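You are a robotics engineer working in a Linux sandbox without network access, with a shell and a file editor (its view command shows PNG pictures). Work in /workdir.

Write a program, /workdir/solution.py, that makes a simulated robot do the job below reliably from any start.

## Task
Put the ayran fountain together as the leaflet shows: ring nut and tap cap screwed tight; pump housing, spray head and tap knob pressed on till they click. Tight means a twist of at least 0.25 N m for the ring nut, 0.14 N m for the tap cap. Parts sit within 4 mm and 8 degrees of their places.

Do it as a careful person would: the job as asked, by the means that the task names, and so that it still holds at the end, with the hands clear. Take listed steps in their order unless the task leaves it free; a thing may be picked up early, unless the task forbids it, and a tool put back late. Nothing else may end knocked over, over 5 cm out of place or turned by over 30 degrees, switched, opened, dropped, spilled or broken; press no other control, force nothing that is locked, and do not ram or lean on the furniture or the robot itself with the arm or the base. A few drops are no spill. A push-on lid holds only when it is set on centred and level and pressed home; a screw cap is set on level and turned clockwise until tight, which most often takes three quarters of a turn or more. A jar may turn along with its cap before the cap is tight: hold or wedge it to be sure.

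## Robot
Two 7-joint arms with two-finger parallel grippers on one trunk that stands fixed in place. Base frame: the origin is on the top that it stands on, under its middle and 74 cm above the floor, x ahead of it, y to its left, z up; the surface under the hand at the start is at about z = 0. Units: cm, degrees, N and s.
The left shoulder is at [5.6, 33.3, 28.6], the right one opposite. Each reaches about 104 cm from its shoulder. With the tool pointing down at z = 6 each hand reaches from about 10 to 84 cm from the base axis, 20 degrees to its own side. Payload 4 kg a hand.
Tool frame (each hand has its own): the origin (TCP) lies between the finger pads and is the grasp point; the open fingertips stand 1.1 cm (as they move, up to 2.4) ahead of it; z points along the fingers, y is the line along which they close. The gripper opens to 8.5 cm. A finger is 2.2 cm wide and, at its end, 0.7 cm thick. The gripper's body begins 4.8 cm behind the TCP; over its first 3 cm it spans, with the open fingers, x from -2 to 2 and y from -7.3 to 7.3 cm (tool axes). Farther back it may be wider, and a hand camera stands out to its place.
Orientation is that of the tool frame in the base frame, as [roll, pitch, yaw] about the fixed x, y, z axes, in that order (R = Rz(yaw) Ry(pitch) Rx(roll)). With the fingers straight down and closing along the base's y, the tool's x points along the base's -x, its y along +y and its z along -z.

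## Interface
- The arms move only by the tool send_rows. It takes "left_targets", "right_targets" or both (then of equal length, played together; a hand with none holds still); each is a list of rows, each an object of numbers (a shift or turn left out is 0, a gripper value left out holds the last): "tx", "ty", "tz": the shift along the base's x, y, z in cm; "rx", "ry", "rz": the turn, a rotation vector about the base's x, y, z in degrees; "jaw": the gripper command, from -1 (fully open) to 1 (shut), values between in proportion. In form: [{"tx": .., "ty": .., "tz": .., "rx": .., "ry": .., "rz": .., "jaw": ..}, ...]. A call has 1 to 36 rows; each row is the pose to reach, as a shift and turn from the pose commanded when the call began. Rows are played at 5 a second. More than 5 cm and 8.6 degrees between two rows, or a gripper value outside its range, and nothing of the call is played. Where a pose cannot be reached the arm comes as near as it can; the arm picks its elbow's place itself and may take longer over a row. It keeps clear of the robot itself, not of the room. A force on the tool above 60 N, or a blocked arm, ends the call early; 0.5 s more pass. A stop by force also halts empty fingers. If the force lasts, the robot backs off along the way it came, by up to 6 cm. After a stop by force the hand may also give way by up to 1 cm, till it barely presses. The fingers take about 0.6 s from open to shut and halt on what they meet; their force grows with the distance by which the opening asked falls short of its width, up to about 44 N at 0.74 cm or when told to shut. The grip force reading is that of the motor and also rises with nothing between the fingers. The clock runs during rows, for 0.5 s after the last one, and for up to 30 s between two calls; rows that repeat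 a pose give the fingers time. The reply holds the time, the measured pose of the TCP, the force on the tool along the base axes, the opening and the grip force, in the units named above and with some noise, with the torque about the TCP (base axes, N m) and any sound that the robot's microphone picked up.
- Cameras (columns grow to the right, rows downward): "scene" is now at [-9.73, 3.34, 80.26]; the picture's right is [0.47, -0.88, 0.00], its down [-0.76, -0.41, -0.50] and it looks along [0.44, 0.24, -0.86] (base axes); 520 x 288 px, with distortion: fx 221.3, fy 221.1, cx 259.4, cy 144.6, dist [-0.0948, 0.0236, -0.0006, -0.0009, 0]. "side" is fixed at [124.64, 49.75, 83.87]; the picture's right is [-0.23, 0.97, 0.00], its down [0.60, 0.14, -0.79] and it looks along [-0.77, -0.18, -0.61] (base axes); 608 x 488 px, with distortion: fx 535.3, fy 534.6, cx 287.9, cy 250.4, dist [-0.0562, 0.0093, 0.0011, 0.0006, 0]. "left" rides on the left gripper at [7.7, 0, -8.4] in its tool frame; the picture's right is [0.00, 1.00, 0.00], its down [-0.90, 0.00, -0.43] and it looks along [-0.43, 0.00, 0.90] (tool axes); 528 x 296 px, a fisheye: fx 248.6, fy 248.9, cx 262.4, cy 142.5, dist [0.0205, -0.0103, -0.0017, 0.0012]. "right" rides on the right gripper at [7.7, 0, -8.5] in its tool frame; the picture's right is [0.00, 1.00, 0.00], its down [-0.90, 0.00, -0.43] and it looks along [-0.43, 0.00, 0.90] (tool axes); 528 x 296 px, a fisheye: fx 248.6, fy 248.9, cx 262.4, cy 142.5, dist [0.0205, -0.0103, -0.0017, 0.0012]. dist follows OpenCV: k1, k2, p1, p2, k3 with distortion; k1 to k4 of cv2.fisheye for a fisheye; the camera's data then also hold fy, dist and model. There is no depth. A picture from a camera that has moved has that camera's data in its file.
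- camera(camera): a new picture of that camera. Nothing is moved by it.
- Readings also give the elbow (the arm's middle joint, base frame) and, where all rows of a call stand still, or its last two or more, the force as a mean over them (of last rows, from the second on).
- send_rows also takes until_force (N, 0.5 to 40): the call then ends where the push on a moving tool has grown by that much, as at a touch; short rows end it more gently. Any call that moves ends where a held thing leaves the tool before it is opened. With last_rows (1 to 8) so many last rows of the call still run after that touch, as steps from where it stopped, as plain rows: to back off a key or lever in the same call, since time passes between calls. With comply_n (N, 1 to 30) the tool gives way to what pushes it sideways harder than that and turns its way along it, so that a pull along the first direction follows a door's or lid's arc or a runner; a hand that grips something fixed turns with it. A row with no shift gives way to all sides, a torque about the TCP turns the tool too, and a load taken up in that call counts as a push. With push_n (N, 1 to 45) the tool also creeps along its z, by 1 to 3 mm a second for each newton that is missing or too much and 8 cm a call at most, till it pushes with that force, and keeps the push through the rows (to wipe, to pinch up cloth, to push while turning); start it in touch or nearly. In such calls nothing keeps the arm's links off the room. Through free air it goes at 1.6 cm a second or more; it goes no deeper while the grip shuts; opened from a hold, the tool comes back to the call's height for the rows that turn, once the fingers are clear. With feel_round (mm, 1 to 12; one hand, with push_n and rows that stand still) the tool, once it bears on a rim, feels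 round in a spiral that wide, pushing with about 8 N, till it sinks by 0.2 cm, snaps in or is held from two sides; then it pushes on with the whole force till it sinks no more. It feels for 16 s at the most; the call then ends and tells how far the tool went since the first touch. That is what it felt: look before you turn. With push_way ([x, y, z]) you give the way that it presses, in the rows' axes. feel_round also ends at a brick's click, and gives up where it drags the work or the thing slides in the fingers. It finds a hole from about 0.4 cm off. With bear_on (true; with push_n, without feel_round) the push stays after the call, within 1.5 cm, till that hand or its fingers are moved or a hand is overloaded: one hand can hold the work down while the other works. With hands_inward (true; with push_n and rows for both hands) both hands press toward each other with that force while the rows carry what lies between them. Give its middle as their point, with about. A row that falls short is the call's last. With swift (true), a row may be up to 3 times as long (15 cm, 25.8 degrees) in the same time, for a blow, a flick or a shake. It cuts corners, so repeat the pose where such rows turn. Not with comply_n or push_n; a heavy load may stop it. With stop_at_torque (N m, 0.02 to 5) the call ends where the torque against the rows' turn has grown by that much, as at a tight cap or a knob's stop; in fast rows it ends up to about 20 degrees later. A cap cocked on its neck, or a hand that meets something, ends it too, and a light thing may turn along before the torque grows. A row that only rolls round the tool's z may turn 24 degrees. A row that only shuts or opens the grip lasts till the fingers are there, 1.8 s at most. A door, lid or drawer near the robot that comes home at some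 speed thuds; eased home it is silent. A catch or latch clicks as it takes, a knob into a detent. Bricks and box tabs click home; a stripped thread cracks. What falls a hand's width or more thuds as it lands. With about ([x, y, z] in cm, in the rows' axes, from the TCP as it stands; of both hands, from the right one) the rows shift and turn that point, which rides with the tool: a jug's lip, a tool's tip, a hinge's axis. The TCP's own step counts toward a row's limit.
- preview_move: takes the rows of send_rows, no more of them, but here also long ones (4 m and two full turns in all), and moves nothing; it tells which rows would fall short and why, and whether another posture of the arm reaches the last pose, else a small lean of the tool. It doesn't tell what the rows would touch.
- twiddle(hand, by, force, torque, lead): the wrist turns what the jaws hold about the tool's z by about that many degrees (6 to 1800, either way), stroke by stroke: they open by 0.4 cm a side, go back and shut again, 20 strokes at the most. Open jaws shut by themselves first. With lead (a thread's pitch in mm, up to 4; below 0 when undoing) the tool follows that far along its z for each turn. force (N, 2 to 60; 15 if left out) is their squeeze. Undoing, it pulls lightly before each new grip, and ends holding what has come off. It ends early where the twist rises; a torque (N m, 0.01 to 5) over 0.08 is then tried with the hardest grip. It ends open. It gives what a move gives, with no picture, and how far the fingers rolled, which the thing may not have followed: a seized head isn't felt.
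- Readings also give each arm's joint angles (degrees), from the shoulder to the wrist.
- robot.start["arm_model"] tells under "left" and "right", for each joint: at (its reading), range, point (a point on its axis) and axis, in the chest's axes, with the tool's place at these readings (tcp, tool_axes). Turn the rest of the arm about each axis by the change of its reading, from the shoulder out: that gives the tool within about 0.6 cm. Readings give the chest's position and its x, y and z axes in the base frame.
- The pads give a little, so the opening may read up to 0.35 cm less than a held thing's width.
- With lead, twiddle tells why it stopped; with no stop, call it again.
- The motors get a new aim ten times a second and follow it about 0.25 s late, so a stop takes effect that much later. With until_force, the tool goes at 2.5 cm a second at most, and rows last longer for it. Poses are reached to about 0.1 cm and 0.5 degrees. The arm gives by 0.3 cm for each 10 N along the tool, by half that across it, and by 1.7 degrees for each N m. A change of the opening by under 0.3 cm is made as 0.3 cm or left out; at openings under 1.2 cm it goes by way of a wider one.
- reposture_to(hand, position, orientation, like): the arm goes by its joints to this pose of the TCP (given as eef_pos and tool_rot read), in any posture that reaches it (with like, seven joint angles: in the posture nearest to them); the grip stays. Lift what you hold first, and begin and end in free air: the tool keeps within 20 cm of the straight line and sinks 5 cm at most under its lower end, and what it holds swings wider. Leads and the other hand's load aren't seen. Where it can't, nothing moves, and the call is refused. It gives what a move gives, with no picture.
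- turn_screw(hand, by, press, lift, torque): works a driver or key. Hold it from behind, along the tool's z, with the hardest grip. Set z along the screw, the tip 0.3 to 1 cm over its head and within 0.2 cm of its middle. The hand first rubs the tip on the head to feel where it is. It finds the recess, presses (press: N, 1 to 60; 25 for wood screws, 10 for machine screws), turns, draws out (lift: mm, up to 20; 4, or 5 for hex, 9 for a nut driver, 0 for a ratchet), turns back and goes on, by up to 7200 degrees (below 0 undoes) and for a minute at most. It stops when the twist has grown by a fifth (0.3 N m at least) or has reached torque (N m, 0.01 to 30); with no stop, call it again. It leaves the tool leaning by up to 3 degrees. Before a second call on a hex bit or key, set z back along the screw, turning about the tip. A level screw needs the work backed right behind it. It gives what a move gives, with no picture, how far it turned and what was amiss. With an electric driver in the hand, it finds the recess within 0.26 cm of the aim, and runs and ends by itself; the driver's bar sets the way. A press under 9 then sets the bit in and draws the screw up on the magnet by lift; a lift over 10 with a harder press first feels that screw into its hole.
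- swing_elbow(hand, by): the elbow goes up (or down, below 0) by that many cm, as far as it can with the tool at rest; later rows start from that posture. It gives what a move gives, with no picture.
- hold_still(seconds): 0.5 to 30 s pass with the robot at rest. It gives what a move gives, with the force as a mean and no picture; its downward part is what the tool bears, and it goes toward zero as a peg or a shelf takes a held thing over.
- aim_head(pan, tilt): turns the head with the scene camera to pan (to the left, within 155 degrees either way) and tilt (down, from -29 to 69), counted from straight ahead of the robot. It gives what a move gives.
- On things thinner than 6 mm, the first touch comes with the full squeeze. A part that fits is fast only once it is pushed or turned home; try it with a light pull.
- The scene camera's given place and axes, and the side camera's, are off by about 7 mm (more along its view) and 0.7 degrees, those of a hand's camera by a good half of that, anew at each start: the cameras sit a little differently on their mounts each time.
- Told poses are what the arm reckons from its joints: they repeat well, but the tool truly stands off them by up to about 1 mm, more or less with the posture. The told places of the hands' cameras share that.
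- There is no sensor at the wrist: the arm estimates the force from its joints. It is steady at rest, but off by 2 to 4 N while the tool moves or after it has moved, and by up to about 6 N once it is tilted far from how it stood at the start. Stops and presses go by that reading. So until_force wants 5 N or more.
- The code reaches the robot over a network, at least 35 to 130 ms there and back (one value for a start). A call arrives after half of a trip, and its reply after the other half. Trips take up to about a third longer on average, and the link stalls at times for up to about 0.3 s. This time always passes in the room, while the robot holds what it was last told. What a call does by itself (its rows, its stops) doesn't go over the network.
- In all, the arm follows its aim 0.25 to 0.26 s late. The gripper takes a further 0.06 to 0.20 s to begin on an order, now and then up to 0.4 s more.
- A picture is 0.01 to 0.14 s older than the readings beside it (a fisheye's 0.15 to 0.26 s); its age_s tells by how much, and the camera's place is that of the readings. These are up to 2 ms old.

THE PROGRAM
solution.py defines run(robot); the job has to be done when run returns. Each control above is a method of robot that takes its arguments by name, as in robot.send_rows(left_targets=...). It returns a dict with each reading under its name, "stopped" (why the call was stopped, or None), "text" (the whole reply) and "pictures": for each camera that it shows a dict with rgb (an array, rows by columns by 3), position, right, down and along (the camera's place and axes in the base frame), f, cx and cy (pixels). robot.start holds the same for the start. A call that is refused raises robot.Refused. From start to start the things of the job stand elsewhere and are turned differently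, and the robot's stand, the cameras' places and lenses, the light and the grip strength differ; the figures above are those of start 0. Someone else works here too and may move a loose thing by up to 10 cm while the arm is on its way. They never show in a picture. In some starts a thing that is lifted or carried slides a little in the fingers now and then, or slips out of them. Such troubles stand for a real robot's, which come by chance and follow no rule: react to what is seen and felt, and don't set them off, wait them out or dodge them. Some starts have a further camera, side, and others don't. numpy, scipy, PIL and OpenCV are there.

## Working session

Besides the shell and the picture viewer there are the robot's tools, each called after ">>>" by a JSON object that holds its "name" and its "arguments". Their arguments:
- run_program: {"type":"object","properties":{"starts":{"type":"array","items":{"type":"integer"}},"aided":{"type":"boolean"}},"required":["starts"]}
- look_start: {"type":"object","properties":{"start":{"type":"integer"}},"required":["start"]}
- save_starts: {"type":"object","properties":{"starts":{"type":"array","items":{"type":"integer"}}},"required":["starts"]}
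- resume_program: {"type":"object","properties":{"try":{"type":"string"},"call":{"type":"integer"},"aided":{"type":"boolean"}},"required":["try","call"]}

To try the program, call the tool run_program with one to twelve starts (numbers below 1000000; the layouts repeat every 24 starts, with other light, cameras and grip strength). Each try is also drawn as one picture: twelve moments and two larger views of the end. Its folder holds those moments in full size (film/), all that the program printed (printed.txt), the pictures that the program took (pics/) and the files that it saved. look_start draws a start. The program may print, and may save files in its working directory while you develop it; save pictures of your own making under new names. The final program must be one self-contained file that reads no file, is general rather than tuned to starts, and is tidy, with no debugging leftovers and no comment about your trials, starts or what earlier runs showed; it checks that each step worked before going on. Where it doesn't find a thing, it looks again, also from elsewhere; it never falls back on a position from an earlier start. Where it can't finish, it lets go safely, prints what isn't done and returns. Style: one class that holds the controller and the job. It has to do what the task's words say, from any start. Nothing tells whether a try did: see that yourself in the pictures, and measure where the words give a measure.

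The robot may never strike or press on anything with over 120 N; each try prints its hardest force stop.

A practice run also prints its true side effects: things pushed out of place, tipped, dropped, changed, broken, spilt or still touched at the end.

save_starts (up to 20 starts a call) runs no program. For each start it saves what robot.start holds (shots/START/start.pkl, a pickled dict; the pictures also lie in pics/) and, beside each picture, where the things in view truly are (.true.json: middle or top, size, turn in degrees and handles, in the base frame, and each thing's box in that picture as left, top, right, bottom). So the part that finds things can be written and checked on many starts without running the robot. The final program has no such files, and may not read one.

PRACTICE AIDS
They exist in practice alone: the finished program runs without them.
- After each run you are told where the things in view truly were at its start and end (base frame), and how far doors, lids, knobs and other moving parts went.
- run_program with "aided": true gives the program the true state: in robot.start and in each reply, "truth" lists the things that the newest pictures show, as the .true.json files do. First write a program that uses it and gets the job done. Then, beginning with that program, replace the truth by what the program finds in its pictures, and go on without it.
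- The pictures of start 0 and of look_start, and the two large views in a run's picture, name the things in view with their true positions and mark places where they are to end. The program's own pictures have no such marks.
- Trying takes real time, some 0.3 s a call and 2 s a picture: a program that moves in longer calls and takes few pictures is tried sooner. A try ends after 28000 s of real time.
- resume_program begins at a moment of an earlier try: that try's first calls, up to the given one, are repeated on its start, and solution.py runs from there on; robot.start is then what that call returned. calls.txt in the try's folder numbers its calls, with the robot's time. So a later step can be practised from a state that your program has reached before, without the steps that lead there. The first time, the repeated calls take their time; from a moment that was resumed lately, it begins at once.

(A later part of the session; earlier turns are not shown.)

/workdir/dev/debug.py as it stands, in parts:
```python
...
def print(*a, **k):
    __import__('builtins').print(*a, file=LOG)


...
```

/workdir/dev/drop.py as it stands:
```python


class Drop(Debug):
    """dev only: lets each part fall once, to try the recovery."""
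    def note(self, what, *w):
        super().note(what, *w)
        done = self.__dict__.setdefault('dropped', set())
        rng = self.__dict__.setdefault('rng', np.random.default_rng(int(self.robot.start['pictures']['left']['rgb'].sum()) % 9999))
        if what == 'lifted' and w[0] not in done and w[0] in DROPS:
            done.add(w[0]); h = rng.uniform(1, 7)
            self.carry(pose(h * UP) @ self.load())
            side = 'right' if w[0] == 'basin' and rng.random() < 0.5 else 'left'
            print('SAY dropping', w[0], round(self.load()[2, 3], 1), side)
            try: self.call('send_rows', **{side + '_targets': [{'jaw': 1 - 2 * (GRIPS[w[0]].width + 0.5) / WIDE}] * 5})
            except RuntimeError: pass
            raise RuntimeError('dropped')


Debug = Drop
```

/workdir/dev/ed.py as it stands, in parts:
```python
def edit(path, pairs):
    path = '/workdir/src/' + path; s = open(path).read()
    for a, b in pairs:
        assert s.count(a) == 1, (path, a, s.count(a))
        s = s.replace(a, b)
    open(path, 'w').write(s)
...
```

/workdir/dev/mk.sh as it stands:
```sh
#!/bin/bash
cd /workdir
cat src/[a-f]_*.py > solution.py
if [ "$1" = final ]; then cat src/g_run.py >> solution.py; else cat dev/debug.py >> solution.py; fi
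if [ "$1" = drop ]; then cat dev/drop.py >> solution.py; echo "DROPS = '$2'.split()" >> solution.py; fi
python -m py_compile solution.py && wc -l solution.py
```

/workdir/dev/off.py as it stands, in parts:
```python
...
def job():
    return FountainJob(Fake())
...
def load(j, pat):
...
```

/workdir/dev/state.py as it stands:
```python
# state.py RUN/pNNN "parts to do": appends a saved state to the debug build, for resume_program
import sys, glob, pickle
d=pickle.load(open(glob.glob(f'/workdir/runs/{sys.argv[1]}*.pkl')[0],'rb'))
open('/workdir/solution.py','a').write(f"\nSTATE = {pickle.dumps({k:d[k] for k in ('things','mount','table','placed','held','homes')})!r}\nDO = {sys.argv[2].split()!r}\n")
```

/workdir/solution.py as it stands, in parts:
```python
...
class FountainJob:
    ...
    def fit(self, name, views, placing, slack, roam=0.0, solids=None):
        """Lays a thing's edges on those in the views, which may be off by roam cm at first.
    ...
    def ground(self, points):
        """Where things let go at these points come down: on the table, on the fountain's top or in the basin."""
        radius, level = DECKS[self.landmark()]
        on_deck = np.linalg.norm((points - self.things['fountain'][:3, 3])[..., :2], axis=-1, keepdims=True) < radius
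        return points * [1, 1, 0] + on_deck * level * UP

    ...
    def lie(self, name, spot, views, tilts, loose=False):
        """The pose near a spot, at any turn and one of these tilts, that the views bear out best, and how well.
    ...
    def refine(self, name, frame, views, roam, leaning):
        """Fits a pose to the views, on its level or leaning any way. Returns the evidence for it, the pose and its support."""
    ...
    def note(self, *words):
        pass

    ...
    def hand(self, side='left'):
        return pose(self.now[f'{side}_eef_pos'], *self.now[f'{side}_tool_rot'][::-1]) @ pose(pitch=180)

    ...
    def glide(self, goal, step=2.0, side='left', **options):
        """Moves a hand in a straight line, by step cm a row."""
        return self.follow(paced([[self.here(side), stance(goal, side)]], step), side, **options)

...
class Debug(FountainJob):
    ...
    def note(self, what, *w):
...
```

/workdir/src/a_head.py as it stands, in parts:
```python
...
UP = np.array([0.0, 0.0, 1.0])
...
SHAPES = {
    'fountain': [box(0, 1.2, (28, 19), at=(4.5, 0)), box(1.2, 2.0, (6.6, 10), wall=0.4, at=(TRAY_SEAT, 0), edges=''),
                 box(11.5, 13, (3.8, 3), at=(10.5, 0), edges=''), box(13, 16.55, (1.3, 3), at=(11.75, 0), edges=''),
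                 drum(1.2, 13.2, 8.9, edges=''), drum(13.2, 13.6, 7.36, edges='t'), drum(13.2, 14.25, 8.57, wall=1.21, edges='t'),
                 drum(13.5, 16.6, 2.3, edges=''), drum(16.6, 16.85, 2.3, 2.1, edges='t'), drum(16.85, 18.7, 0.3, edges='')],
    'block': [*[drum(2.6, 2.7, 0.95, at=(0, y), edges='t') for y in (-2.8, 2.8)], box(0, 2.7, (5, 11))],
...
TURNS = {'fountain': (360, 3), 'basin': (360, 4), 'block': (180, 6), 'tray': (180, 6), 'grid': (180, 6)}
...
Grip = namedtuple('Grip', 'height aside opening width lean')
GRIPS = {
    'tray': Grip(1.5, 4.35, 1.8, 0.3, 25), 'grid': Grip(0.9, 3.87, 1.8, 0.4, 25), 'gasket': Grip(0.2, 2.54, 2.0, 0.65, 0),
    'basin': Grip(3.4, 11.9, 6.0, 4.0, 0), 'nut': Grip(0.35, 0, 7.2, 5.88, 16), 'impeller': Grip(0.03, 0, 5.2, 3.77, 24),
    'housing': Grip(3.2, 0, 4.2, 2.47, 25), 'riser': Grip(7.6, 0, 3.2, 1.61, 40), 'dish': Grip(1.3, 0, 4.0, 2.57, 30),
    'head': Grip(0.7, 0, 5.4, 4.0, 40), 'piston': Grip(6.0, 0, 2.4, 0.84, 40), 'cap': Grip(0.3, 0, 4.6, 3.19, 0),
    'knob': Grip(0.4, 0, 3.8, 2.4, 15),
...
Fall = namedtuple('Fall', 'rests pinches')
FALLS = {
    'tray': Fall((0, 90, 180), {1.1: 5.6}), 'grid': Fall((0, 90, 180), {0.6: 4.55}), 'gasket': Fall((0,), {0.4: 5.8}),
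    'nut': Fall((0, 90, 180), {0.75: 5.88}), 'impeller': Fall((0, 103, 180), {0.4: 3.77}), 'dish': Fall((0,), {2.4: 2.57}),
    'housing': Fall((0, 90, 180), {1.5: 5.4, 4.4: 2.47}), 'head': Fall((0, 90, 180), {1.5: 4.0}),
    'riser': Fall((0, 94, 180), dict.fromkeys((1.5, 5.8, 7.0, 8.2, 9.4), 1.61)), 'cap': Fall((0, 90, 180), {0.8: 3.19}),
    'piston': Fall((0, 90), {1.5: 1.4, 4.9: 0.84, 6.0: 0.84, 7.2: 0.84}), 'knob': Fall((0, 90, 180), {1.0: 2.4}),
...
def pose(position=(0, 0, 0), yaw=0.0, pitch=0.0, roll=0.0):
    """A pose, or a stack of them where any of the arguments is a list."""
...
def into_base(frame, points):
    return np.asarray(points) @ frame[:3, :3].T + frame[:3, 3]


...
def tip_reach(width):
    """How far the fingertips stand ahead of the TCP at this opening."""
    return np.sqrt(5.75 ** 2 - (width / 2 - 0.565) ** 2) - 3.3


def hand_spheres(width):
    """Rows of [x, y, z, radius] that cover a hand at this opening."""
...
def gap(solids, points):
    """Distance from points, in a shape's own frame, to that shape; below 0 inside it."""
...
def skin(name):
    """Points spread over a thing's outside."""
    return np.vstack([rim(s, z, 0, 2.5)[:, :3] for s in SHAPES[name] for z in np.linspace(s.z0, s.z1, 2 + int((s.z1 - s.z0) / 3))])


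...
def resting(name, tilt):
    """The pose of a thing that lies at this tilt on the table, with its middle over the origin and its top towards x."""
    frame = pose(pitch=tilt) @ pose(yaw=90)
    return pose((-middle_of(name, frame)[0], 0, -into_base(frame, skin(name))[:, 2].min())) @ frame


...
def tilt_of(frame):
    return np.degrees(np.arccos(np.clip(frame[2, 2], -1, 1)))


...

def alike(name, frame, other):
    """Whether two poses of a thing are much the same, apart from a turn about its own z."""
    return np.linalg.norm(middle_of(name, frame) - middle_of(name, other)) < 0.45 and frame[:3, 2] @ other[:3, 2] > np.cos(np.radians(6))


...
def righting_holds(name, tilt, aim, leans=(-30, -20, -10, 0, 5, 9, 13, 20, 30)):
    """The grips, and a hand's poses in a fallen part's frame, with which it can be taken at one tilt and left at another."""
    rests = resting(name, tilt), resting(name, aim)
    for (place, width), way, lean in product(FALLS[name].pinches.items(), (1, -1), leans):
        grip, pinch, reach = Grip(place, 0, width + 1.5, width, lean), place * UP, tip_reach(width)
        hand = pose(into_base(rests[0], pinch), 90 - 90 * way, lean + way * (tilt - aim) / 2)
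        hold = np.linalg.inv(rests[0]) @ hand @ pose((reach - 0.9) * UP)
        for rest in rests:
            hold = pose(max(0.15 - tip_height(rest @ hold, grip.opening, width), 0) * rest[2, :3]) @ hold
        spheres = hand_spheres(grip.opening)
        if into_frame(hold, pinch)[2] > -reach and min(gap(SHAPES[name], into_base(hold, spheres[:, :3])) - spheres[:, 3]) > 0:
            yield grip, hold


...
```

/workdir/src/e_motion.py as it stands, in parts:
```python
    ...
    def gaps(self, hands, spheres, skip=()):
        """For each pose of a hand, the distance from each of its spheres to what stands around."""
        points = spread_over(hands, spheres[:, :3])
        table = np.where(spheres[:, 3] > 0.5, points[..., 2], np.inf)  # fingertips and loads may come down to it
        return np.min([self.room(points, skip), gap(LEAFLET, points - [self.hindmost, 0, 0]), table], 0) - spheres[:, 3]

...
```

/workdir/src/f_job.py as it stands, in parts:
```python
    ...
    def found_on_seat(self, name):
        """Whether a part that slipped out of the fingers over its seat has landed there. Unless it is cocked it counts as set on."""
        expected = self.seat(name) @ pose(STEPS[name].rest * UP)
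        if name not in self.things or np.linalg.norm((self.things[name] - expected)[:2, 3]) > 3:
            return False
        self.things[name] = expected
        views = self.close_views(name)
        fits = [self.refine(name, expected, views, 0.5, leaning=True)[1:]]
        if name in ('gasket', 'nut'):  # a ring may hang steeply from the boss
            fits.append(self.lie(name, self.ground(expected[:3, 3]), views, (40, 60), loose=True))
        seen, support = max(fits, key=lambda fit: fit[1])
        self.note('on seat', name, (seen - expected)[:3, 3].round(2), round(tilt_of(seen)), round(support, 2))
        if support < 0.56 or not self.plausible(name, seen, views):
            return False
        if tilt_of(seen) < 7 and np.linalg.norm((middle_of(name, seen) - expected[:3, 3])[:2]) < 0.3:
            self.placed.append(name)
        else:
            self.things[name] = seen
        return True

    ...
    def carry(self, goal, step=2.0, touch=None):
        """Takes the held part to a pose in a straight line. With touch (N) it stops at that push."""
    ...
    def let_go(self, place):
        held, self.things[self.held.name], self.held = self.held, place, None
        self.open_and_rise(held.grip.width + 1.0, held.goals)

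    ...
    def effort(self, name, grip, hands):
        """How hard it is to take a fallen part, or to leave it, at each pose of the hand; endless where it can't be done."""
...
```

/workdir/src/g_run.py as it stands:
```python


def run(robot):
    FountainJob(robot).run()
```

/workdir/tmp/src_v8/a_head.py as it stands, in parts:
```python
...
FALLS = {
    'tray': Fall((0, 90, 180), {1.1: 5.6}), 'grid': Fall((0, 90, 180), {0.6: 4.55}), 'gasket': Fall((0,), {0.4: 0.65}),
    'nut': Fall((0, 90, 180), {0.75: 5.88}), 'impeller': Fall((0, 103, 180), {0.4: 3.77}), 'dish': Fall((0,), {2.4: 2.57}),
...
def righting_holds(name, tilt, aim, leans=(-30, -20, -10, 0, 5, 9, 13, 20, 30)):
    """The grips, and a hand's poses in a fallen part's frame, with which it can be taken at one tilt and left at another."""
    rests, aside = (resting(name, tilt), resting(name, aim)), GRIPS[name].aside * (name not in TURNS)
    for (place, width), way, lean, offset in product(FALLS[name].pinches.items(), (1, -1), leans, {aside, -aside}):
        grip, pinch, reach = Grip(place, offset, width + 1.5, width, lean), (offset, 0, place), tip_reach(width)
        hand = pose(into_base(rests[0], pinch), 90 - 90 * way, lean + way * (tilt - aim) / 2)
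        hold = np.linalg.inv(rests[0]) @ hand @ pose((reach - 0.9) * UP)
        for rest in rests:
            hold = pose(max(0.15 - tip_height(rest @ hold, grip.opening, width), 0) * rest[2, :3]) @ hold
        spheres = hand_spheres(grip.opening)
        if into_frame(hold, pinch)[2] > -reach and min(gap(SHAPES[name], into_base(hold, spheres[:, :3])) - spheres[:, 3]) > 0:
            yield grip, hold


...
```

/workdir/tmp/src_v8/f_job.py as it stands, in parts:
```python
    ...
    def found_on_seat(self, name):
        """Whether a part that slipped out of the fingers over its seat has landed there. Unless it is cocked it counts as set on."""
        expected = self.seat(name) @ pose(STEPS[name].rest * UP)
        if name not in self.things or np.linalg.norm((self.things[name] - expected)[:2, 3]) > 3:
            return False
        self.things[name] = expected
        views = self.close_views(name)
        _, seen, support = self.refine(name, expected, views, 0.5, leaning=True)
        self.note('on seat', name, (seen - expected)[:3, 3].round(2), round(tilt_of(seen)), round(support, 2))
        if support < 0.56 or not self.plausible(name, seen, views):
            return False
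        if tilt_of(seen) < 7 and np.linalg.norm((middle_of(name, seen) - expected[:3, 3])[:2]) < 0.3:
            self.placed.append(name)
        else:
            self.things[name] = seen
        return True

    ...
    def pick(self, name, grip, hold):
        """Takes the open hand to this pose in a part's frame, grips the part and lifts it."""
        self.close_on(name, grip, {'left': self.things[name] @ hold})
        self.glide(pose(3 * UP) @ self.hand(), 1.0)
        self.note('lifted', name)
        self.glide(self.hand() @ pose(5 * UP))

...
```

>>> {"name": "resume_program", "arguments": {"try": "043_start317", "call": 130, "aided": true}}

```text
start 317: the program ran to its end; ended at 430 s after 87 calls; force stops 0; side effects: none; picture: runs/054_start317/film.png
truly, at the start (base frame, cm): ayran fountain middle [29.5, 25.5, 9.4], turned 87.0 degrees; drip tray middle [51.1, 41.5, 1.1], turned 91.0 degrees; drip grid middle [50.6, 56.6, 1.0], turned 77.0 degrees; basin gasket middle [40.1, 41.2, 0.4], turned 102.0 degrees; copper basin middle [37.1, -4.7, 3.0], turned 107.0 degrees; impeller middle [37.9, 64.0, 0.9], turned 91.0 degrees; riser tube middle [29.6, 44.1, 5.8], turned 79.0 degrees; froth dish middle [28.0, 60.1, 1.7], turned 94.0 degrees; tap piston middle [30.6, 49.6, 4.6], turned 79.0 degrees; ring nut middle [39.2, 53.8, 0.8], turned 106.0 degrees; pump housing middle [38.7, 71.2, 2.6], turned 86.0 degrees; spray head middle [31.0, 75.6, 1.4], turned 71.0 degrees; tap cap middle [48.4, 68.2, 0.8], turned 105.0 degrees; tap knob middle [41.0, 77.7, 1.2], turned 81.0 degrees; drying block middle [30.1, 46.9, 1.4], turned 79.0 degrees
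truly, at the end (base frame, cm): ayran fountain middle [29.5, 25.5, 9.4], turned 87.0 degrees; drip tray middle [39.8, 24.8, 2.3], turned 87.0 degrees; drip grid middle [39.9, 24.8, 3.6], turned 87.0 degrees; basin gasket middle [24.2, 25.8, 16.0], turned 37.0 degrees; copper basin middle [37.1, -4.7, 3.0], turned 107.0 degrees; impeller middle [37.9, 64.0, 0.9], turned 91.0 degrees; riser tube middle [29.6, 44.1, 5.8], turned 79.0 degrees; froth dish middle [28.0, 60.1, 1.7], turned 94.0 degrees; tap piston middle [30.6, 49.6, 4.6], turned 79.0 degrees; ring nut middle [39.2, 53.8, 0.8], turned 106.0 degrees; pump housing middle [38.7, 71.2, 2.6], turned 86.0 degrees; spray head middle [31.0, 75.6, 1.4], turned 71.0 degrees; tap cap middle [48.4, 68.2, 0.8], turned 105.0 degrees; tap knob middle [41.0, 77.7, 1.2], turned 81.0 degrees; drying block middle [30.1, 46.9, 1.4], turned 79.0 degrees
```

```bash
cd /workdir && grep -E "SAY|seat|gripped|lifted|set |inspected|MOVED" runs/054_start317/log.txt | sed 's/array//g; s/  */ /g' | cut -c1-170 | head -20
```

```text
[9] on seat gasket [-0.03 -0.73 -0.82] 50 0.79
[13] gripped gasket p6 w 5.8 stance [ 24.9 24.4 17.1 -272.5 -10.2 -0.2] belief [ 0.35 -0.01 -1.38] true [-0.47 -0.03 -4.21] tilt 50 F [0.9, 1.2, 1.4]
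[18] SAY gasket: it is stuck | widths 6.8 8.51 hand [ 25.1 26.8 23.3 -272.6 25.6 -0.1] true (([24.8, 24.8, 13.1]), -29.0, 50)
[33] on seat gasket [-0.12 -0.71 -0.85] 50 0.78
[37] gripped gasket p13 w 5.68 stance [ 24.8 24.6 17.1 -282.1 -10. -0.2] belief [ 0.23 0. -1.35] true [-0.48 0.04 -3.97] tilt 50 F [1.7, 0.1, 0.8]
[41] SAY gasket: it slipped out of the fingers | widths 0.0 8.51 hand [ 24.9 24.6 20.8 -281.9 39.7 0. ] true (([24.1, 24.8, 13.9]), -39.0, 41)
[54] on seat gasket [-0.51 -0.46 -0.92] 50 0.78
[58] gripped gasket p20 w 5.68 stance [ 24.2 25. 17.1 -318.5 -1.8 0. ] belief [ 0.36 -0.03 -1.42] true [ 0.02 -0.03 -4.04] tilt 49 F [2.7, -0.6, 0.2]
[62] SAY gasket: it slipped out of the fingers | widths 0.0 8.51 hand [ 24.4 25.1 20.9 -318.4 47.6 -0. ] true (([24. , 25.6, 12.6]), -35.0, 50)
[76] on seat gasket [-0.69 -0.07 -0.89] 50 0.78
[80] gripped gasket p27 w 5.77 stance [ 23.9 25.4 17.2 -364.5 -0.9 11.4] belief [ 0.4 0.03 -1.47] true [ 0.04 -0.67 -4.45] tilt 50 F [2.1, 0.9, 0.0]
[85] SAY gasket: it is stuck | widths 6.83 8.51 hand [ 26.8 25.2 22.9 -367.8 38.6 2.8] true (([24.2, 25.8, 12.9]), -53.0, 45)
```

```bash
cd /workdir/dev && cat > gk3.py <<'E'
from off import *
for things, placed, homes in pickle.load(open('/workdir/tmp/gk.pkl', 'rb')):
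    j = job(); j.things, j.placed, j.homes = things, placed, homes; j.hindmost = homes[:, 0].min()
    lying = things['gasket']; tilt = round(tilt_of(lying)); level = np.degrees(np.arctan2(lying[2, 1], lying[2, 0]))
    yaws = np.arange(-180, 180, 15); turns = pose(yaw=level - 90 + yaws); out = []
    grip = Grip(0.38, 2.6, 1.7, 0.75, 0); sp = np.vstack([hand_spheres(grip.opening), hand_spheres(grip.width)])
    for roll, lean, way in product((0, -15, -30, -45, -75, -90), (-20, 0, 20), (0, 180)):
        hold = pose((0, grip.aside, grip.height), 0, 0, roll) @ pose(yaw=way, pitch=lean) @ pose((tip_reach(grip.width) - 0.15) * UP)
        own = (gap(SHAPES['gasket'], into_base(hold, hand_spheres(grip.opening)[:, :3])) - hand_spheres(grip.opening)[:, 3]).min()
        hands = lying @ turns @ hold
        e = j.effort('gasket', grip, hands); g = j.gaps(hands, sp, ('gasket',)).min(1); k = e.argmin()
        out.append((e[k].round(1), roll, lean, yaws[k], g[k].round(2), own.round(2), round(tilt_of(hands[k]))))
    print(tilt, 'effort roll lean place gap own handtilt'); seen = set()
    for o in sorted(out):
        if o[1] not in seen: seen.add(o[1]); print('    ', tuple(map(float, o)))
E
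python gk3.py | awk '/effort/{printf "\n%s:", $1; next} {gsub(/\.0/,""); gsub(/ /,""); printf " %s", $0}'
```

```text
18: (4.7,-75,0,30,0.19,0.38,60) (5,-45,0,15,0.27,0.37,28) (8.3,-30,0,30,-01,0.37,17) (17.9,-15,0,30,-0.21,0.41,9) (34.5,0,-20,30,-0.51,0.37,33) (inf,-90,-20,-180,-3.2,0.44,107)
22: (5.1,-45,0,30,0.26,0.37,28) (5.5,-75,0,15,04,0.38,54) (7.9,-30,0,45,-04,0.37,21) (16,-15,0,45,-0.22,0.41,15) (31.4,0,-20,30,-0.5,0.37,36) (inf,-90,-20,-180,-3.57,0.44,110)
26: (5.2,-75,0,15,08,0.38,50) (5.7,-45,0,30,0.17,0.37,25) (8.4,-90,0,0,-0.12,0.44,64) (9.8,-30,0,45,-0.17,0.37,21) (19.9,-15,0,45,-0.38,0.41,19) (36.5,0,-20,30,-0.51,0.37,40)
50: (4.6,-45,0,-45,0.16,0.37,33) (5.4,-75,0,-45,0.13,0.38,46) (7.2,-30,0,-45,-0.12,0.37,34) (8.7,-90,0,-30,-04,0.44,48) (13,-15,20,-45,-0.14,0.37,26) (23.3,0,20,-45,-0.42,0.37,38)
50: (5.6,-45,0,-45,07,0.37,33) (6.4,-75,0,-45,06,0.38,46) (8.8,-30,0,-45,-0.21,0.37,34) (10.3,-90,0,-30,-0.11,0.44,48) (16.5,-15,-20,-30,-0.4,0.37,52) (30.1,0,-20,45,-0.5,0.37,38)
23: (8.2,-75,0,-15,05,0.38,53) (12,-45,0,0,-01,0.37,22) (22.8,-30,0,15,-0.28,0.37,9) (42.1,-15,-20,45,-0.47,0.37,4) (83.1,0,-20,-30,-0.67,0.37,21) (inf,-90,-20,-180,-106,0.44,112)
36: (5.8,-75,0,-60,0.13,0.38,60) (6.4,-45,0,-45,02,0.37,30) (9,-90,0,-45,-0.15,0.44,65) (11,-30,0,45,-0.14,0.37,25) (24,-15,-20,30,-0.43,0.37,41) (48.2,0,-20,-60,-0.49,0.37,21)
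```

```bash
cd /workdir && cp tmp/src_v8/* src/ && cd dev && python - <<'E'
from ed import *
edit('a_head.py', [("'gasket': Fall((0,), {0.4: 0.65})", "'gasket': Fall((0,), {})"),
("""    rests, aside = (resting(name, tilt), resting(name, aim)), GRIPS[name].aside * (name not in TURNS)
    for (place, width), way, lean, offset in product(FALLS[name].pinches.items(), (1, -1), leans, {aside, -aside}):
        grip, pinch, reach = Grip(place, offset, width + 1.5, width, lean), (offset, 0, place), tip_reach(width)
""", """    rests = resting(name, tilt), resting(name, aim)
    if name == 'gasket':  # it squashes, so its wall is pinched, from as far outside as there is room
        grip = Grip(0.38, 2.6, 1.8, 0.85, 0)
        for roll, way in product((0, -20, -45, -75), (0, 180)):
            yield grip, pose((0, grip.aside, grip.height), roll=roll) @ pose((tip_reach(grip.width) - 0.2) * UP, way)
    for (place, width), way, lean in product(FALLS[name].pinches.items(), (1, -1), leans):
        grip, pinch, reach = Grip(place, 0, width + 1.5, width, lean), place * UP, tip_reach(width)
""")])
edit('f_job.py', [("""        self.glide(pose(3 * UP) @ self.hand(), 1.0)
        self.note('lifted', name)
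""", """        if self.glide(pose(3 * UP) @ self.hand(), 1.0, touch=15):
            self.let_go(self.load())
            raise RuntimeError('it is stuck')
        self.note('lifted', name)
"""), ("""        _, seen, support = self.refine(name, expected, views, 0.5, leaning=True)
""", """        fits = [self.refine(name, expected, views, 0.5, leaning=True)[1:]]
        if name in ('gasket', 'nut'):  # a ring may hang steeply from the boss
            fits.append(self.lie(name, self.ground(expected[:3, 3]), views, (40, 60), loose=True))
        seen, support = max(fits, key=lambda fit: fit[1])
""")])
E
python gk2.py | grep righting | sed 's/array//g; s/  */ /g' | cut -c1-150
cd ..; dev/mk.sh && echo "ATTEMPTS = 4; Debug.put = lambda s, n, t: 1 / 0" >> solution.py && python dev/state.py 043_start316/p049 gasket
```

```text
righting gasket 18 cost 7.3 least 5.7 (20, 0.38, 0, ([4.8]), ([ 33., 21., 18., -184., -9., -60.]), ([ 42., 44., 4., -120., 0., -55.]))
righting gasket 22 cost 7.8 least 6.2 (20, 0.38, 0, ([5.4]), ([ 36., 23., 19., -154., -15., -29.]), ([ 40., 44., 4., -150., 0., -25.]))
righting gasket 26 cost 8.1 least 6.5 (20, 0.38, 0, ([5.7]), ([ 34., 21., 19., -171., -7., -49.]), ([ 42., 44., 4., -120., 0., -55.]))
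righting gasket 50 cost 7.7 least 5.9 (20, 0.38, 0, ([5.1]), ([ 28., 25., 19., -216., -33., 5.]), ([ 40., 45., 4., -180., 0., 25.]))
righting gasket 50 cost 8.8 least 7.0 (20, 0.38, 0, ([6.2]), ([ 26., 23., 19., -277., -33., 5.]), ([ 40., 45., 4., -180., 0., 25.]))
righting gasket 23 cost 11.0 least 9.2 (20, 0.38, 0, ([8.3]), ([ 28., 23., 18., -127., 0., -52.]), ([ 42., 45., 4., -30., 0., -55.]))
righting gasket 36 cost 8.8 least 7.0 (20, 0.38, 0, ([6.1]), ([ 23., 22., 18., -362., -31., 55.]), ([ 42., 45., 4., -210., 0., 55.]))
1553 solution.py
```

>>> {"name": "resume_program", "arguments": {"try": "043_start316", "call": 125, "aided": true}}

```text
start 316: the program ran to its end; ended at 318 s after 55 calls; force stops 0; side effects: fountain gasket is still touched; picture: runs/055_start316/film.png
truly, at the start (base frame, cm): ayran fountain middle [37.7, 25.5, 9.4], turned 94.0 degrees; drip tray middle [48.2, 43.5, 1.1], turned 105.0 degrees; drip grid middle [49.9, 58.0, 1.0], turned 108.0 degrees; basin gasket middle [38.0, 46.7, 0.4], turned 110.0 degrees; copper basin middle [34.0, -5.5, 3.0], turned 64.0 degrees; impeller middle [39.1, 65.1, 0.9], turned 70.0 degrees; riser tube middle [25.0, 41.8, 5.8], turned 78.0 degrees; froth dish middle [28.3, 61.5, 1.7], turned 107.0 degrees; tap piston middle [26.2, 47.2, 4.6], turned 78.0 degrees; ring nut middle [39.7, 55.4, 0.8], turned 89.0 degrees; pump housing middle [40.5, 73.3, 2.6], turned 87.0 degrees; spray head middle [27.6, 76.2, 1.4], turned 77.0 degrees; tap cap middle [46.9, 68.0, 0.8], turned 78.0 degrees; tap knob middle [33.9, 81.2, 1.2], turned 120.0 degrees; leaflet middle [3.2, 63.2, 13.3], turned 81.0 degrees
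truly, at the end (base frame, cm): ayran fountain middle [37.7, 25.5, 9.4], turned 94.0 degrees; drip tray middle [47.9, 26.3, 2.3], turned 94.0 degrees; drip grid middle [47.9, 26.2, 3.6], turned 94.0 degrees; basin gasket middle [38.2, 46.5, 8.5], turned 117.0 degrees; copper basin middle [34.0, -5.5, 3.0], turned 64.0 degrees; impeller middle [39.1, 65.1, 0.9], turned 70.0 degrees; riser tube middle [25.0, 41.8, 5.8], turned 78.0 degrees; froth dish middle [28.3, 61.5, 1.7], turned 107.0 degrees; tap piston middle [26.2, 47.2, 4.6], turned 78.0 degrees; ring nut middle [39.7, 55.4, 0.8], turned 89.0 degrees; pump housing middle [40.5, 73.3, 2.6], turned 87.0 degrees; spray head middle [27.6, 76.2, 1.4], turned 77.0 degrees; tap cap middle [46.9, 68.0, 0.8], turned 78.0 degrees; tap knob middle [33.9, 81.2, 1.2], turned 120.0 degrees; drying block middle [25.6, 44.5, 1.4], turned 78.0 degrees; leaflet middle [3.2, 63.2, 13.3], turned 81.0 degrees
```

```bash
cd /workdir && grep -E "SAY|seat|righting|gripped|lifted|set |inspected|MOVED" runs/055_start316/log.txt | sed 's/array//g; s/  */ /g' | cut -c1-170 | head -20; dev/mk.sh && echo "ATTEMPTS = 4; Debug.put = lambda s, n, t: 1 / 0" >> solution.py && python dev/state.py 043_start317/p048 gasket
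```

```text
[9] on seat gasket [ 0.14 0.12 -0.77] 18 0.94
[9] righting gasket 18 cost 7.6 least 6.0 (20, 0.38, 0, ([5.1]), ([ 33., 21., 18., -185., -9., -60.]), ([ 42., 44., 4., -120., 0., -55.]))
[14] gripped gasket p6 w 0.79 stance [ 33.3 20.8 18.1 -184.3 -8.4 -59.6] belief [-0.01 -0.29 -4.93] true [-0.22 0.44 -5.58] tilt 18 F [-3.0, -2.8, 2.9]
[16] lifted gasket p7 w 0.79 stance [ 33.3 20.8 21.1 -184.4 -8.4 -59.6] belief [-0.01 -0.29 -4.93] true [-0.14 0.5 -5.56] tilt 18 F [-2.4, -1.7, 0.0]
[20] hover gasket p8 w 0.79 stance [ 41.7 44.5 6.6 -119.3 0.6 -55. ] belief [-0.01 -0.29 -4.93] true [ 0. 0.86 -6.01] tilt 21 to seat [-0.17 0.12 -1.59] to axis [ 4.69 21
[22] set gasket 1.02 true (([38. , 46.7, -0.4]), 26.0, 20)
[41] inspected gasket p14 support 0.94 tilt 0 at [38.2 46.44 0. ] true [38.2, 46.5, 0.4] 0
[50] gripped gasket p17 w 0.63 stance [ 39.4 44.2 2.6 -149.9 0.1 0. ] belief [-0.02 -2.52 -2.61] true [-0.07 -2.58 -2.61] tilt 0 F [-2.1, 0.0, 0.6]
[52] lifted gasket p18 w 0.63 stance [ 39.5 44.2 5.6 -149.9 0.1 0. ] belief [-0.02 -2.52 -2.61] true [-0.04 -2.62 -2.63] tilt 0 F [-1.6, -0.3, 0.3]
1553 solution.py
```

>>> {"name": "resume_program", "arguments": {"try": "043_start317", "call": 130, "aided": true}}

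```text
start 317: the program ran to its end; ended at 384 s after 72 calls; force stops 0; side effects: none; picture: runs/056_start317/film.png
truly, at the start (base frame, cm): ayran fountain middle [29.5, 25.5, 9.4], turned 87.0 degrees; drip tray middle [51.1, 41.5, 1.1], turned 91.0 degrees; drip grid middle [50.6, 56.6, 1.0], turned 77.0 degrees; basin gasket middle [40.1, 41.2, 0.4], turned 102.0 degrees; copper basin middle [37.1, -4.7, 3.0], turned 107.0 degrees; impeller middle [37.9, 64.0, 0.9], turned 91.0 degrees; riser tube middle [29.6, 44.1, 5.8], turned 79.0 degrees; froth dish middle [28.0, 60.1, 1.7], turned 94.0 degrees; tap piston middle [30.6, 49.6, 4.6], turned 79.0 degrees; ring nut middle [39.2, 53.8, 0.8], turned 106.0 degrees; pump housing middle [38.7, 71.2, 2.6], turned 86.0 degrees; spray head middle [31.0, 75.6, 1.4], turned 71.0 degrees; tap cap middle [48.4, 68.2, 0.8], turned 105.0 degrees; tap knob middle [41.0, 77.7, 1.2], turned 81.0 degrees; drying block middle [30.1, 46.9, 1.4], turned 79.0 degrees
truly, at the end (base frame, cm): ayran fountain middle [29.5, 25.5, 9.4], turned 87.0 degrees; drip tray middle [39.8, 24.9, 2.3], turned 87.0 degrees; drip grid middle [39.9, 24.8, 3.6], turned 87.0 degrees; basin gasket middle [25.9, 25.3, 16.0], turned 107.0 degrees; copper basin middle [37.1, -4.7, 3.0], turned 107.0 degrees; impeller middle [37.9, 64.0, 0.9], turned 91.0 degrees; riser tube middle [29.6, 44.1, 5.8], turned 79.0 degrees; froth dish middle [28.0, 60.1, 1.7], turned 94.0 degrees; tap piston middle [30.6, 49.6, 4.6], turned 79.0 degrees; ring nut middle [39.2, 53.8, 0.8], turned 106.0 degrees; pump housing middle [38.7, 71.2, 2.6], turned 86.0 degrees; spray head middle [31.0, 75.6, 1.4], turned 71.0 degrees;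 tap cap middle [48.4, 68.2, 0.8], turned 105.0 degrees; tap knob middle [41.0, 77.7, 1.2], turned 81.0 degrees; drying block middle [30.1, 46.9, 1.4], turned 79.0 degrees
```

```bash
cd /workdir && grep -E "SAY|seat|righting|gripped|lifted|set |inspected|MOVED" runs/056_start317/log.txt | sed 's/array//g; s/  */ /g' | cut -c1-170 | head -20
```

```text
[9] on seat gasket [-0.02 -0.74 -0.81] 50 0.76
[9] righting gasket 50 cost 7.9 least 6.1 (20, 0.38, 0, ([5.3]), ([ 28., 25., 19., -215., -33., 5.]), ([ 40., 45., 4., -180., 0., 25.]))
[14] SAY gasket: the fingers did not close on it | widths 0.0 8.51 hand [ 28.2 25.2 19.5 -215.1 -32.5 4.3] true (([25., 25., 13.]), -38.0, 43)
[27] on seat gasket [ 0.39 -0.64 -0.88] 50 0.8
[27] righting gasket 50 cost 8.2 least 7.1 (20, 0.38, 0, ([6.]), ([ 28., 27., 19., -184., -33., 5.]), ([ 40., 45., 4., -180., 0., 25.]))
[32] SAY gasket: the fingers did not close on it | widths 0.0 8.51 hand [ 28.1 26.9 19.7 -183.6 -32.4 5.2] true (([25.7, 24.7, 13.4]), -11.0, 40)
[43] on seat gasket [ 0.61 -0.44 -0.87] 50 0.81
[43] righting gasket 50 cost 8.5 least 7.2 (20, 0.38, 0, ([5.9]), ([ 27., 28., 19., -159., -33., 5.]), ([ 40., 45., 4., -180., 0., 25.]))
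[50] SAY gasket: the fingers did not close on it | widths 0.0 8.51 hand [ 27.6 28. 19.7 -159.1 -32.5 4.4] true (([26.2, 24.9, 13.6]), 12.0, 39)
[65] on seat gasket [ 0.63 -0.41 -0.86] 50 0.81
[65] righting gasket 50 cost 7.8 least 6.5 (20, 0.38, 0, ([5.6]), ([ 27., 28., 19., -158., -33., 5.]), ([ 40., 45., 4., -180., 0., 25.]))
[70] SAY gasket: the fingers did not close on it | widths 0.0 8.51 hand [ 27.4 28.1 19.7 -157.8 -33. 4.5] true (([26.1, 25.2, 13.1]), 16.0, 44)
```

```bash
cd /workdir/dev && python - <<'E'
from ed import *
edit('a_head.py', [("product((0, -20, -45, -75), (0, 180))", "product((0, -70, -80, -90), (0, 180))"), ("tip_reach(grip.width) - 0.2) * UP, way", "tip_reach(grip.width) - 0.35) * UP, way"),
("its wall is pinched, from as far outside as there is room", "its wall is pinched, from above or from outside")])
E
python gk2.py | grep righting | sed 's/array//g; s/  */ /g' | cut -c1-150
cd ..; dev/mk.sh && echo "ATTEMPTS = 4; Debug.put = lambda s, n, t: 1 / 0" >> solution.py && python dev/state.py 043_start317/p048 gasket
```

```text
righting gasket 18 cost 8.3 least 7.0 (20, 0.38, 0, ([6.2]), ([ 33., 21., 18., -184., -9., -55.]), ([ 41., 45., 4., -120., 0., -50.]))
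righting gasket 22 cost 9.3 least 8.0 (20, 0.38, 0, ([7.2]), ([ 34., 22., 18., -169., -11., -51.]), ([ 41., 45., 4., -120., 0., -50.]))
righting gasket 26 cost 9.6 least 8.3 (20, 0.38, 0, ([7.4]), ([ 34., 22., 19., -171., -7., -44.]), ([ 41., 45., 4., -120., 0., -50.]))
righting gasket 50 cost 9.9 least 8.5 (20, 0.38, 0, ([7.7]), ([ 28., 26., 19., -216., -33., 30.]), ([ 42., 45., 4., -210., 0., 50.]))
righting gasket 50 cost 11.3 least 9.8 (20, 0.38, 0, ([9.]), ([ 26., 21., 17., -312., -48., 53.]), ([ 42., 45., 4., -210., 0., 50.]))
righting gasket 23 cost 13.0 least 11.6 (20, 0.38, 0, ([10.8]), ([ 28., 24., 18., -127., 0., -47.]), ([ 43., 39., 4., -120., 0., -50.]))
righting gasket 36 cost 10.5 least 9.1 (20, 0.38, 0, ([8.3]), ([ 23., 22., 18., -362., -31., 50.]), ([ 42., 45., 4., -210., 0., 50.]))
1553 solution.py
```

>>> {"name": "resume_program", "arguments": {"try": "043_start317", "call": 130, "aided": true}}

```text
start 317: the program ran to its end; ended at 403 s after 88 calls; force stops 0; side effects: none; picture: runs/057_start317/film.png
truly, at the start (base frame, cm): ayran fountain middle [29.5, 25.5, 9.4], turned 87.0 degrees; drip tray middle [51.1, 41.5, 1.1], turned 91.0 degrees; drip grid middle [50.6, 56.6, 1.0], turned 77.0 degrees; basin gasket middle [40.1, 41.2, 0.4], turned 102.0 degrees; copper basin middle [37.1, -4.7, 3.0], turned 107.0 degrees; impeller middle [37.9, 64.0, 0.9], turned 91.0 degrees; riser tube middle [29.6, 44.1, 5.8], turned 79.0 degrees; froth dish middle [28.0, 60.1, 1.7], turned 94.0 degrees; tap piston middle [30.6, 49.6, 4.6], turned 79.0 degrees; ring nut middle [39.2, 53.8, 0.8], turned 106.0 degrees; pump housing middle [38.7, 71.2, 2.6], turned 86.0 degrees; spray head middle [31.0, 75.6, 1.4], turned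 71.0 degrees; tap cap middle [48.4, 68.2, 0.8], turned 105.0 degrees; tap knob middle [41.0, 77.7, 1.2], turned 81.0 degrees; drying block middle [30.1, 46.9, 1.4], turned 79.0 degrees
truly, at the end (base frame, cm): ayran fountain middle [29.5, 25.5, 9.4], turned 87.0 degrees; drip tray middle [39.8, 24.9, 2.3], turned 87.0 degrees; drip grid middle [39.8, 24.8, 3.6], turned 87.0 degrees; basin gasket middle [24.8, 24.8, 15.9], turned 62.0 degrees; copper basin middle [37.1, -4.7, 3.0], turned 107.0 degrees; impeller middle [37.9, 64.0, 0.9], turned 91.0 degrees; riser tube middle [29.6, 44.1, 5.8], turned 79.0 degrees; froth dish middle [28.0, 60.1, 1.7], turned 94.0 degrees; tap piston middle [30.6, 49.6, 4.6], turned 79.0 degrees; ring nut middle [39.2, 53.8, 0.8], turned 106.0 degrees; pump housing middle [38.7, 71.2, 2.6], turned 86.0 degrees; spray head middle [31.0, 75.6, 1.4], turned 71.0 degrees; tap cap middle [48.4, 68.2, 0.8], turned 105.0 degrees; tap knob middle [41.0, 77.7, 1.2], turned 81.0 degrees; drying block middle [30.1, 46.9, 1.4], turned 79.0 degrees
```

```bash
cd /workdir && grep -E "SAY|seat|righting|gripped|lifted|set |inspected|MOVED" runs/057_start317/log.txt | sed 's/array//g; s/  */ /g' | cut -c1-170 | head -20
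```

```text
[9] on seat gasket [-0.02 -0.74 -0.81] 50 0.78
[9] righting gasket 50 cost 10.3 least 8.8 (20, 0.38, 0, ([8.]), ([ 28., 26., 19., -215., -33., 30.]), ([ 42., 45., 4., -210., 0., 50.]))
[15] gripped gasket p6 w 0.87 stance [ 28.3 26.1 19.1 -215.1 -32.5 29.8] belief [ 0.03 0.5 -4.78] true [-1.64 -0.44 -7.03] tilt 50 F [4.7, 1.5, -1.2]
[20] SAY gasket: it is stuck | widths 1.85 8.51 hand [ 31.6 26.8 23. -214.9 -32.6 29.7] true (([24.8, 24.8, 13.1]), -29.0, 50)
[35] on seat gasket [-0.14 -0.71 -0.9 ] 50 0.79
[35] righting gasket 50 cost 11.9 least 10.7 (20, 0.38, 0, ([9.5]), ([ 28., 26., 19., -225., -33., 30.]), ([ 42., 45., 4., -210., 0., 50.]))
[39] gripped gasket p13 w 0.87 stance [ 28.3 25.6 19. -224.7 -32.7 29.4] belief [-0.01 0.61 -4.74] true [-1.54 -0.27 -6.73] tilt 50 F [6.6, 1.5, 1.6]
[44] SAY gasket: it is stuck | widths 1.88 8.51 hand [ 31.7 25.7 22.7 -224.9 -32.6 29.6] true (([24.8, 24.8, 13.1]), -28.0, 50)
[55] on seat gasket [-0.16 -0.69 -0.87] 50 0.8
[55] righting gasket 50 cost 11.5 least 10.1 (20, 0.38, 0, ([9.1]), ([ 28., 26., 19., -226., -33., 30.]), ([ 42., 45., 4., -210., 0., 50.]))
[59] gripped gasket p20 w 0.87 stance [ 28.3 25.5 19. -226. -32.7 30.1] belief [ 0.01 0.52 -4.73] true [-1.51 -0.35 -6.64] tilt 50 F [3.9, 1.0, -0.6]
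[64] SAY gasket: it is stuck | widths 1.88 8.51 hand [ 31.8 25.6 22.8 -225.9 -32.5 30.1] true (([24.8, 24.8, 13.1]), -28.0, 50)
[77] on seat gasket [-0.15 -0.7 -0.84] 49 0.79
[77] righting gasket 49 cost 11.1 least 9.6 (20, 0.38, 0, ([8.8]), ([ 28., 26., 19., -226., -32., 30.]), ([ 42., 45., 4., -210., 0., 50.]))
[81] gripped gasket p27 w 0.87 stance [ 28.3 25.6 19. -226. -31.9 30.4] belief [ 0.02 0.52 -4.71] true [-1.47 -0.39 -6.66] tilt 50 F [5.7, 2.6, -0.5]
[86] SAY gasket: it is stuck | widths 1.85 8.51 hand [ 31.8 25.6 22.8 -226. -32.4 30.4] true (([24.8, 24.8, 13.1]), -28.0, 50)
```

```bash
cd /workdir/dev && python - <<'E'
from ed import *
edit('a_head.py', [("""def alike(name, frame, other):""", """def eased(name, frame):
    \"\"\"A leaning thing's pose once it is turned a little more upright about the highest point of its foot.\"\"\"
    foot = into_base(frame, skin(name)[skin(name)[:, 2] == 0])
    hinge = pose(foot[foot[:, 2].argmax()], np.degrees(np.arctan2(frame[1, 2], frame[0, 2])))
    return hinge @ pose(pitch=-min(tilt_of(frame), 16)) @ np.linalg.inv(hinge) @ frame


def alike(name, frame, other):""")])
edit('f_job.py', [("""        if self.glide(pose(3 * UP) @ self.hand(), 1.0, touch=15):
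""", """        cocked = 1 < tilt_of(self.held.origin) < 60  # pulled straight up it would jam
        if (cocked and self.carry(eased(name, self.load()), 0.2, touch=15)) or self.carry(pose(3 * UP) @ self.load(), 1.0, touch=15):
""")])
E
cd ..; dev/mk.sh && echo "ATTEMPTS = 4; Debug.put = lambda s, n, t: 1 / 0" >> solution.py && python dev/state.py 043_start317/p048 gasket
```

```text
1561 solution.py
```

>>> {"name": "resume_program", "arguments": {"try": "043_start317", "call": 130, "aided": true}}

```text
start 317: the program ran to its end; ended at 335 s after 60 calls; force stops 0; side effects: fountain gasket is still touched; picture: runs/058_start317/film.png
truly, at the start (base frame, cm): ayran fountain middle [29.5, 25.5, 9.4], turned 87.0 degrees; drip tray middle [51.1, 41.5, 1.1], turned 91.0 degrees; drip grid middle [50.6, 56.6, 1.0], turned 77.0 degrees; basin gasket middle [40.1, 41.2, 0.4], turned 102.0 degrees; copper basin middle [37.1, -4.7, 3.0], turned 107.0 degrees; impeller middle [37.9, 64.0, 0.9], turned 91.0 degrees; riser tube middle [29.6, 44.1, 5.8], turned 79.0 degrees; froth dish middle [28.0, 60.1, 1.7], turned 94.0 degrees; tap piston middle [30.6, 49.6, 4.6], turned 79.0 degrees; ring nut middle [39.2, 53.8, 0.8], turned 106.0 degrees; pump housing middle [38.7, 71.2, 2.6], turned 86.0 degrees; spray head middle [31.0, 75.6, 1.4], turned 71.0 degrees; tap cap middle [48.4, 68.2, 0.8], turned 105.0 degrees; tap knob middle [41.0, 77.7, 1.2], turned 81.0 degrees; drying block middle [30.1, 46.9, 1.4], turned 79.0 degrees
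truly, at the end (base frame, cm): ayran fountain middle [29.5, 25.5, 9.4], turned 87.0 degrees; drip tray middle [39.8, 24.9, 2.3], turned 87.0 degrees; drip grid middle [39.9, 24.8, 3.6], turned 87.0 degrees; basin gasket middle [40.2, 41.6, 8.5], turned 78.0 degrees; copper basin middle [37.1, -4.7, 3.0], turned 107.0 degrees; impeller middle [37.9, 64.0, 0.9], turned 91.0 degrees; riser tube middle [29.6, 44.1, 5.8], turned 79.0 degrees; froth dish middle [28.0, 60.1, 1.7], turned 94.0 degrees; tap piston middle [30.6, 49.6, 4.6], turned 79.0 degrees; ring nut middle [39.2, 53.8, 0.8], turned 106.0 degrees; pump housing middle [38.7, 71.2, 2.6], turned 86.0 degrees; spray head middle [31.0, 75.6, 1.4], turned 71.0 degrees; tap cap middle [48.4, 68.2, 0.8], turned 105.0 degrees; tap knob middle [41.0, 77.7, 1.2], turned 81.0 degrees; drying block middle [30.1, 46.9, 1.4], turned 79.0 degrees; leaflet middle [4.5, 64.0, 13.3], turned 109.0 degrees
```

```bash
cd /workdir && grep -E "SAY|seat|righting|gripped|lifted|set |inspected|MOVED" runs/058_start317/log.txt | sed 's/array//g; s/  */ /g' | cut -c1-170 | head -20
```

```text
[9] on seat gasket [-0.02 -0.73 -0.82] 50 0.77
[9] righting gasket 50 cost 10.3 least 8.9 (20, 0.38, 0, ([8.1]), ([ 28., 26., 19., -215., -33., 30.]), ([ 42., 45., 4., -210., 0., 50.]))
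[15] gripped gasket p6 w 0.92 stance [ 28.3 26.1 19. -215.5 -33. 30. ] belief [ 0.01 0.53 -4.7 ] true [-1.8 -0.48 -6.93] tilt 50 F [5.1, 1.6, 0.1]
[18] lifted gasket p7 w 0.84 stance [ 28.3 26.3 22.1 -222. -23.9 44.4] belief [ 0.01 0.53 -4.7 ] true [-1.1 -1.22 -6.58] tilt 42 F [2.8, 0.0, -2.9]
[22] hover gasket p8 w 0.84 stance [ 42. 44.7 6.6 -210.4 0.1 50.1] belief [ 0.01 0.53 -4.7 ] true [ 0.02 -1.22 -6.17] tilt 30 to seat [-0.02 0. -2.29] to axis [14.99 15.5
[24] set gasket 1.87 true (([40. , 41.3, -0.4]), -6.0, 29)
[46] inspected gasket p14 support 0.93 tilt 0 at [40.33 41.72 0. ] true [40.3, 41.7, 0.4] 0
[55] gripped gasket p17 w 0.64 stance [ 39.6 44.1 2.6 -164.8 0.2 0.3] belief [ 0. 2.54 -2.62] true [ 0.1 2.59 -2.62] tilt 0 F [1.4, -1.1, 0.1]
[57] lifted gasket p18 w 0.64 stance [ 39.6 44.2 5.7 -164.8 0.2 0.3] belief [ 0. 2.54 -2.62] true [ 0.11 2.52 -2.58] tilt 0 F [0.0, -1.3, -1.9]
```

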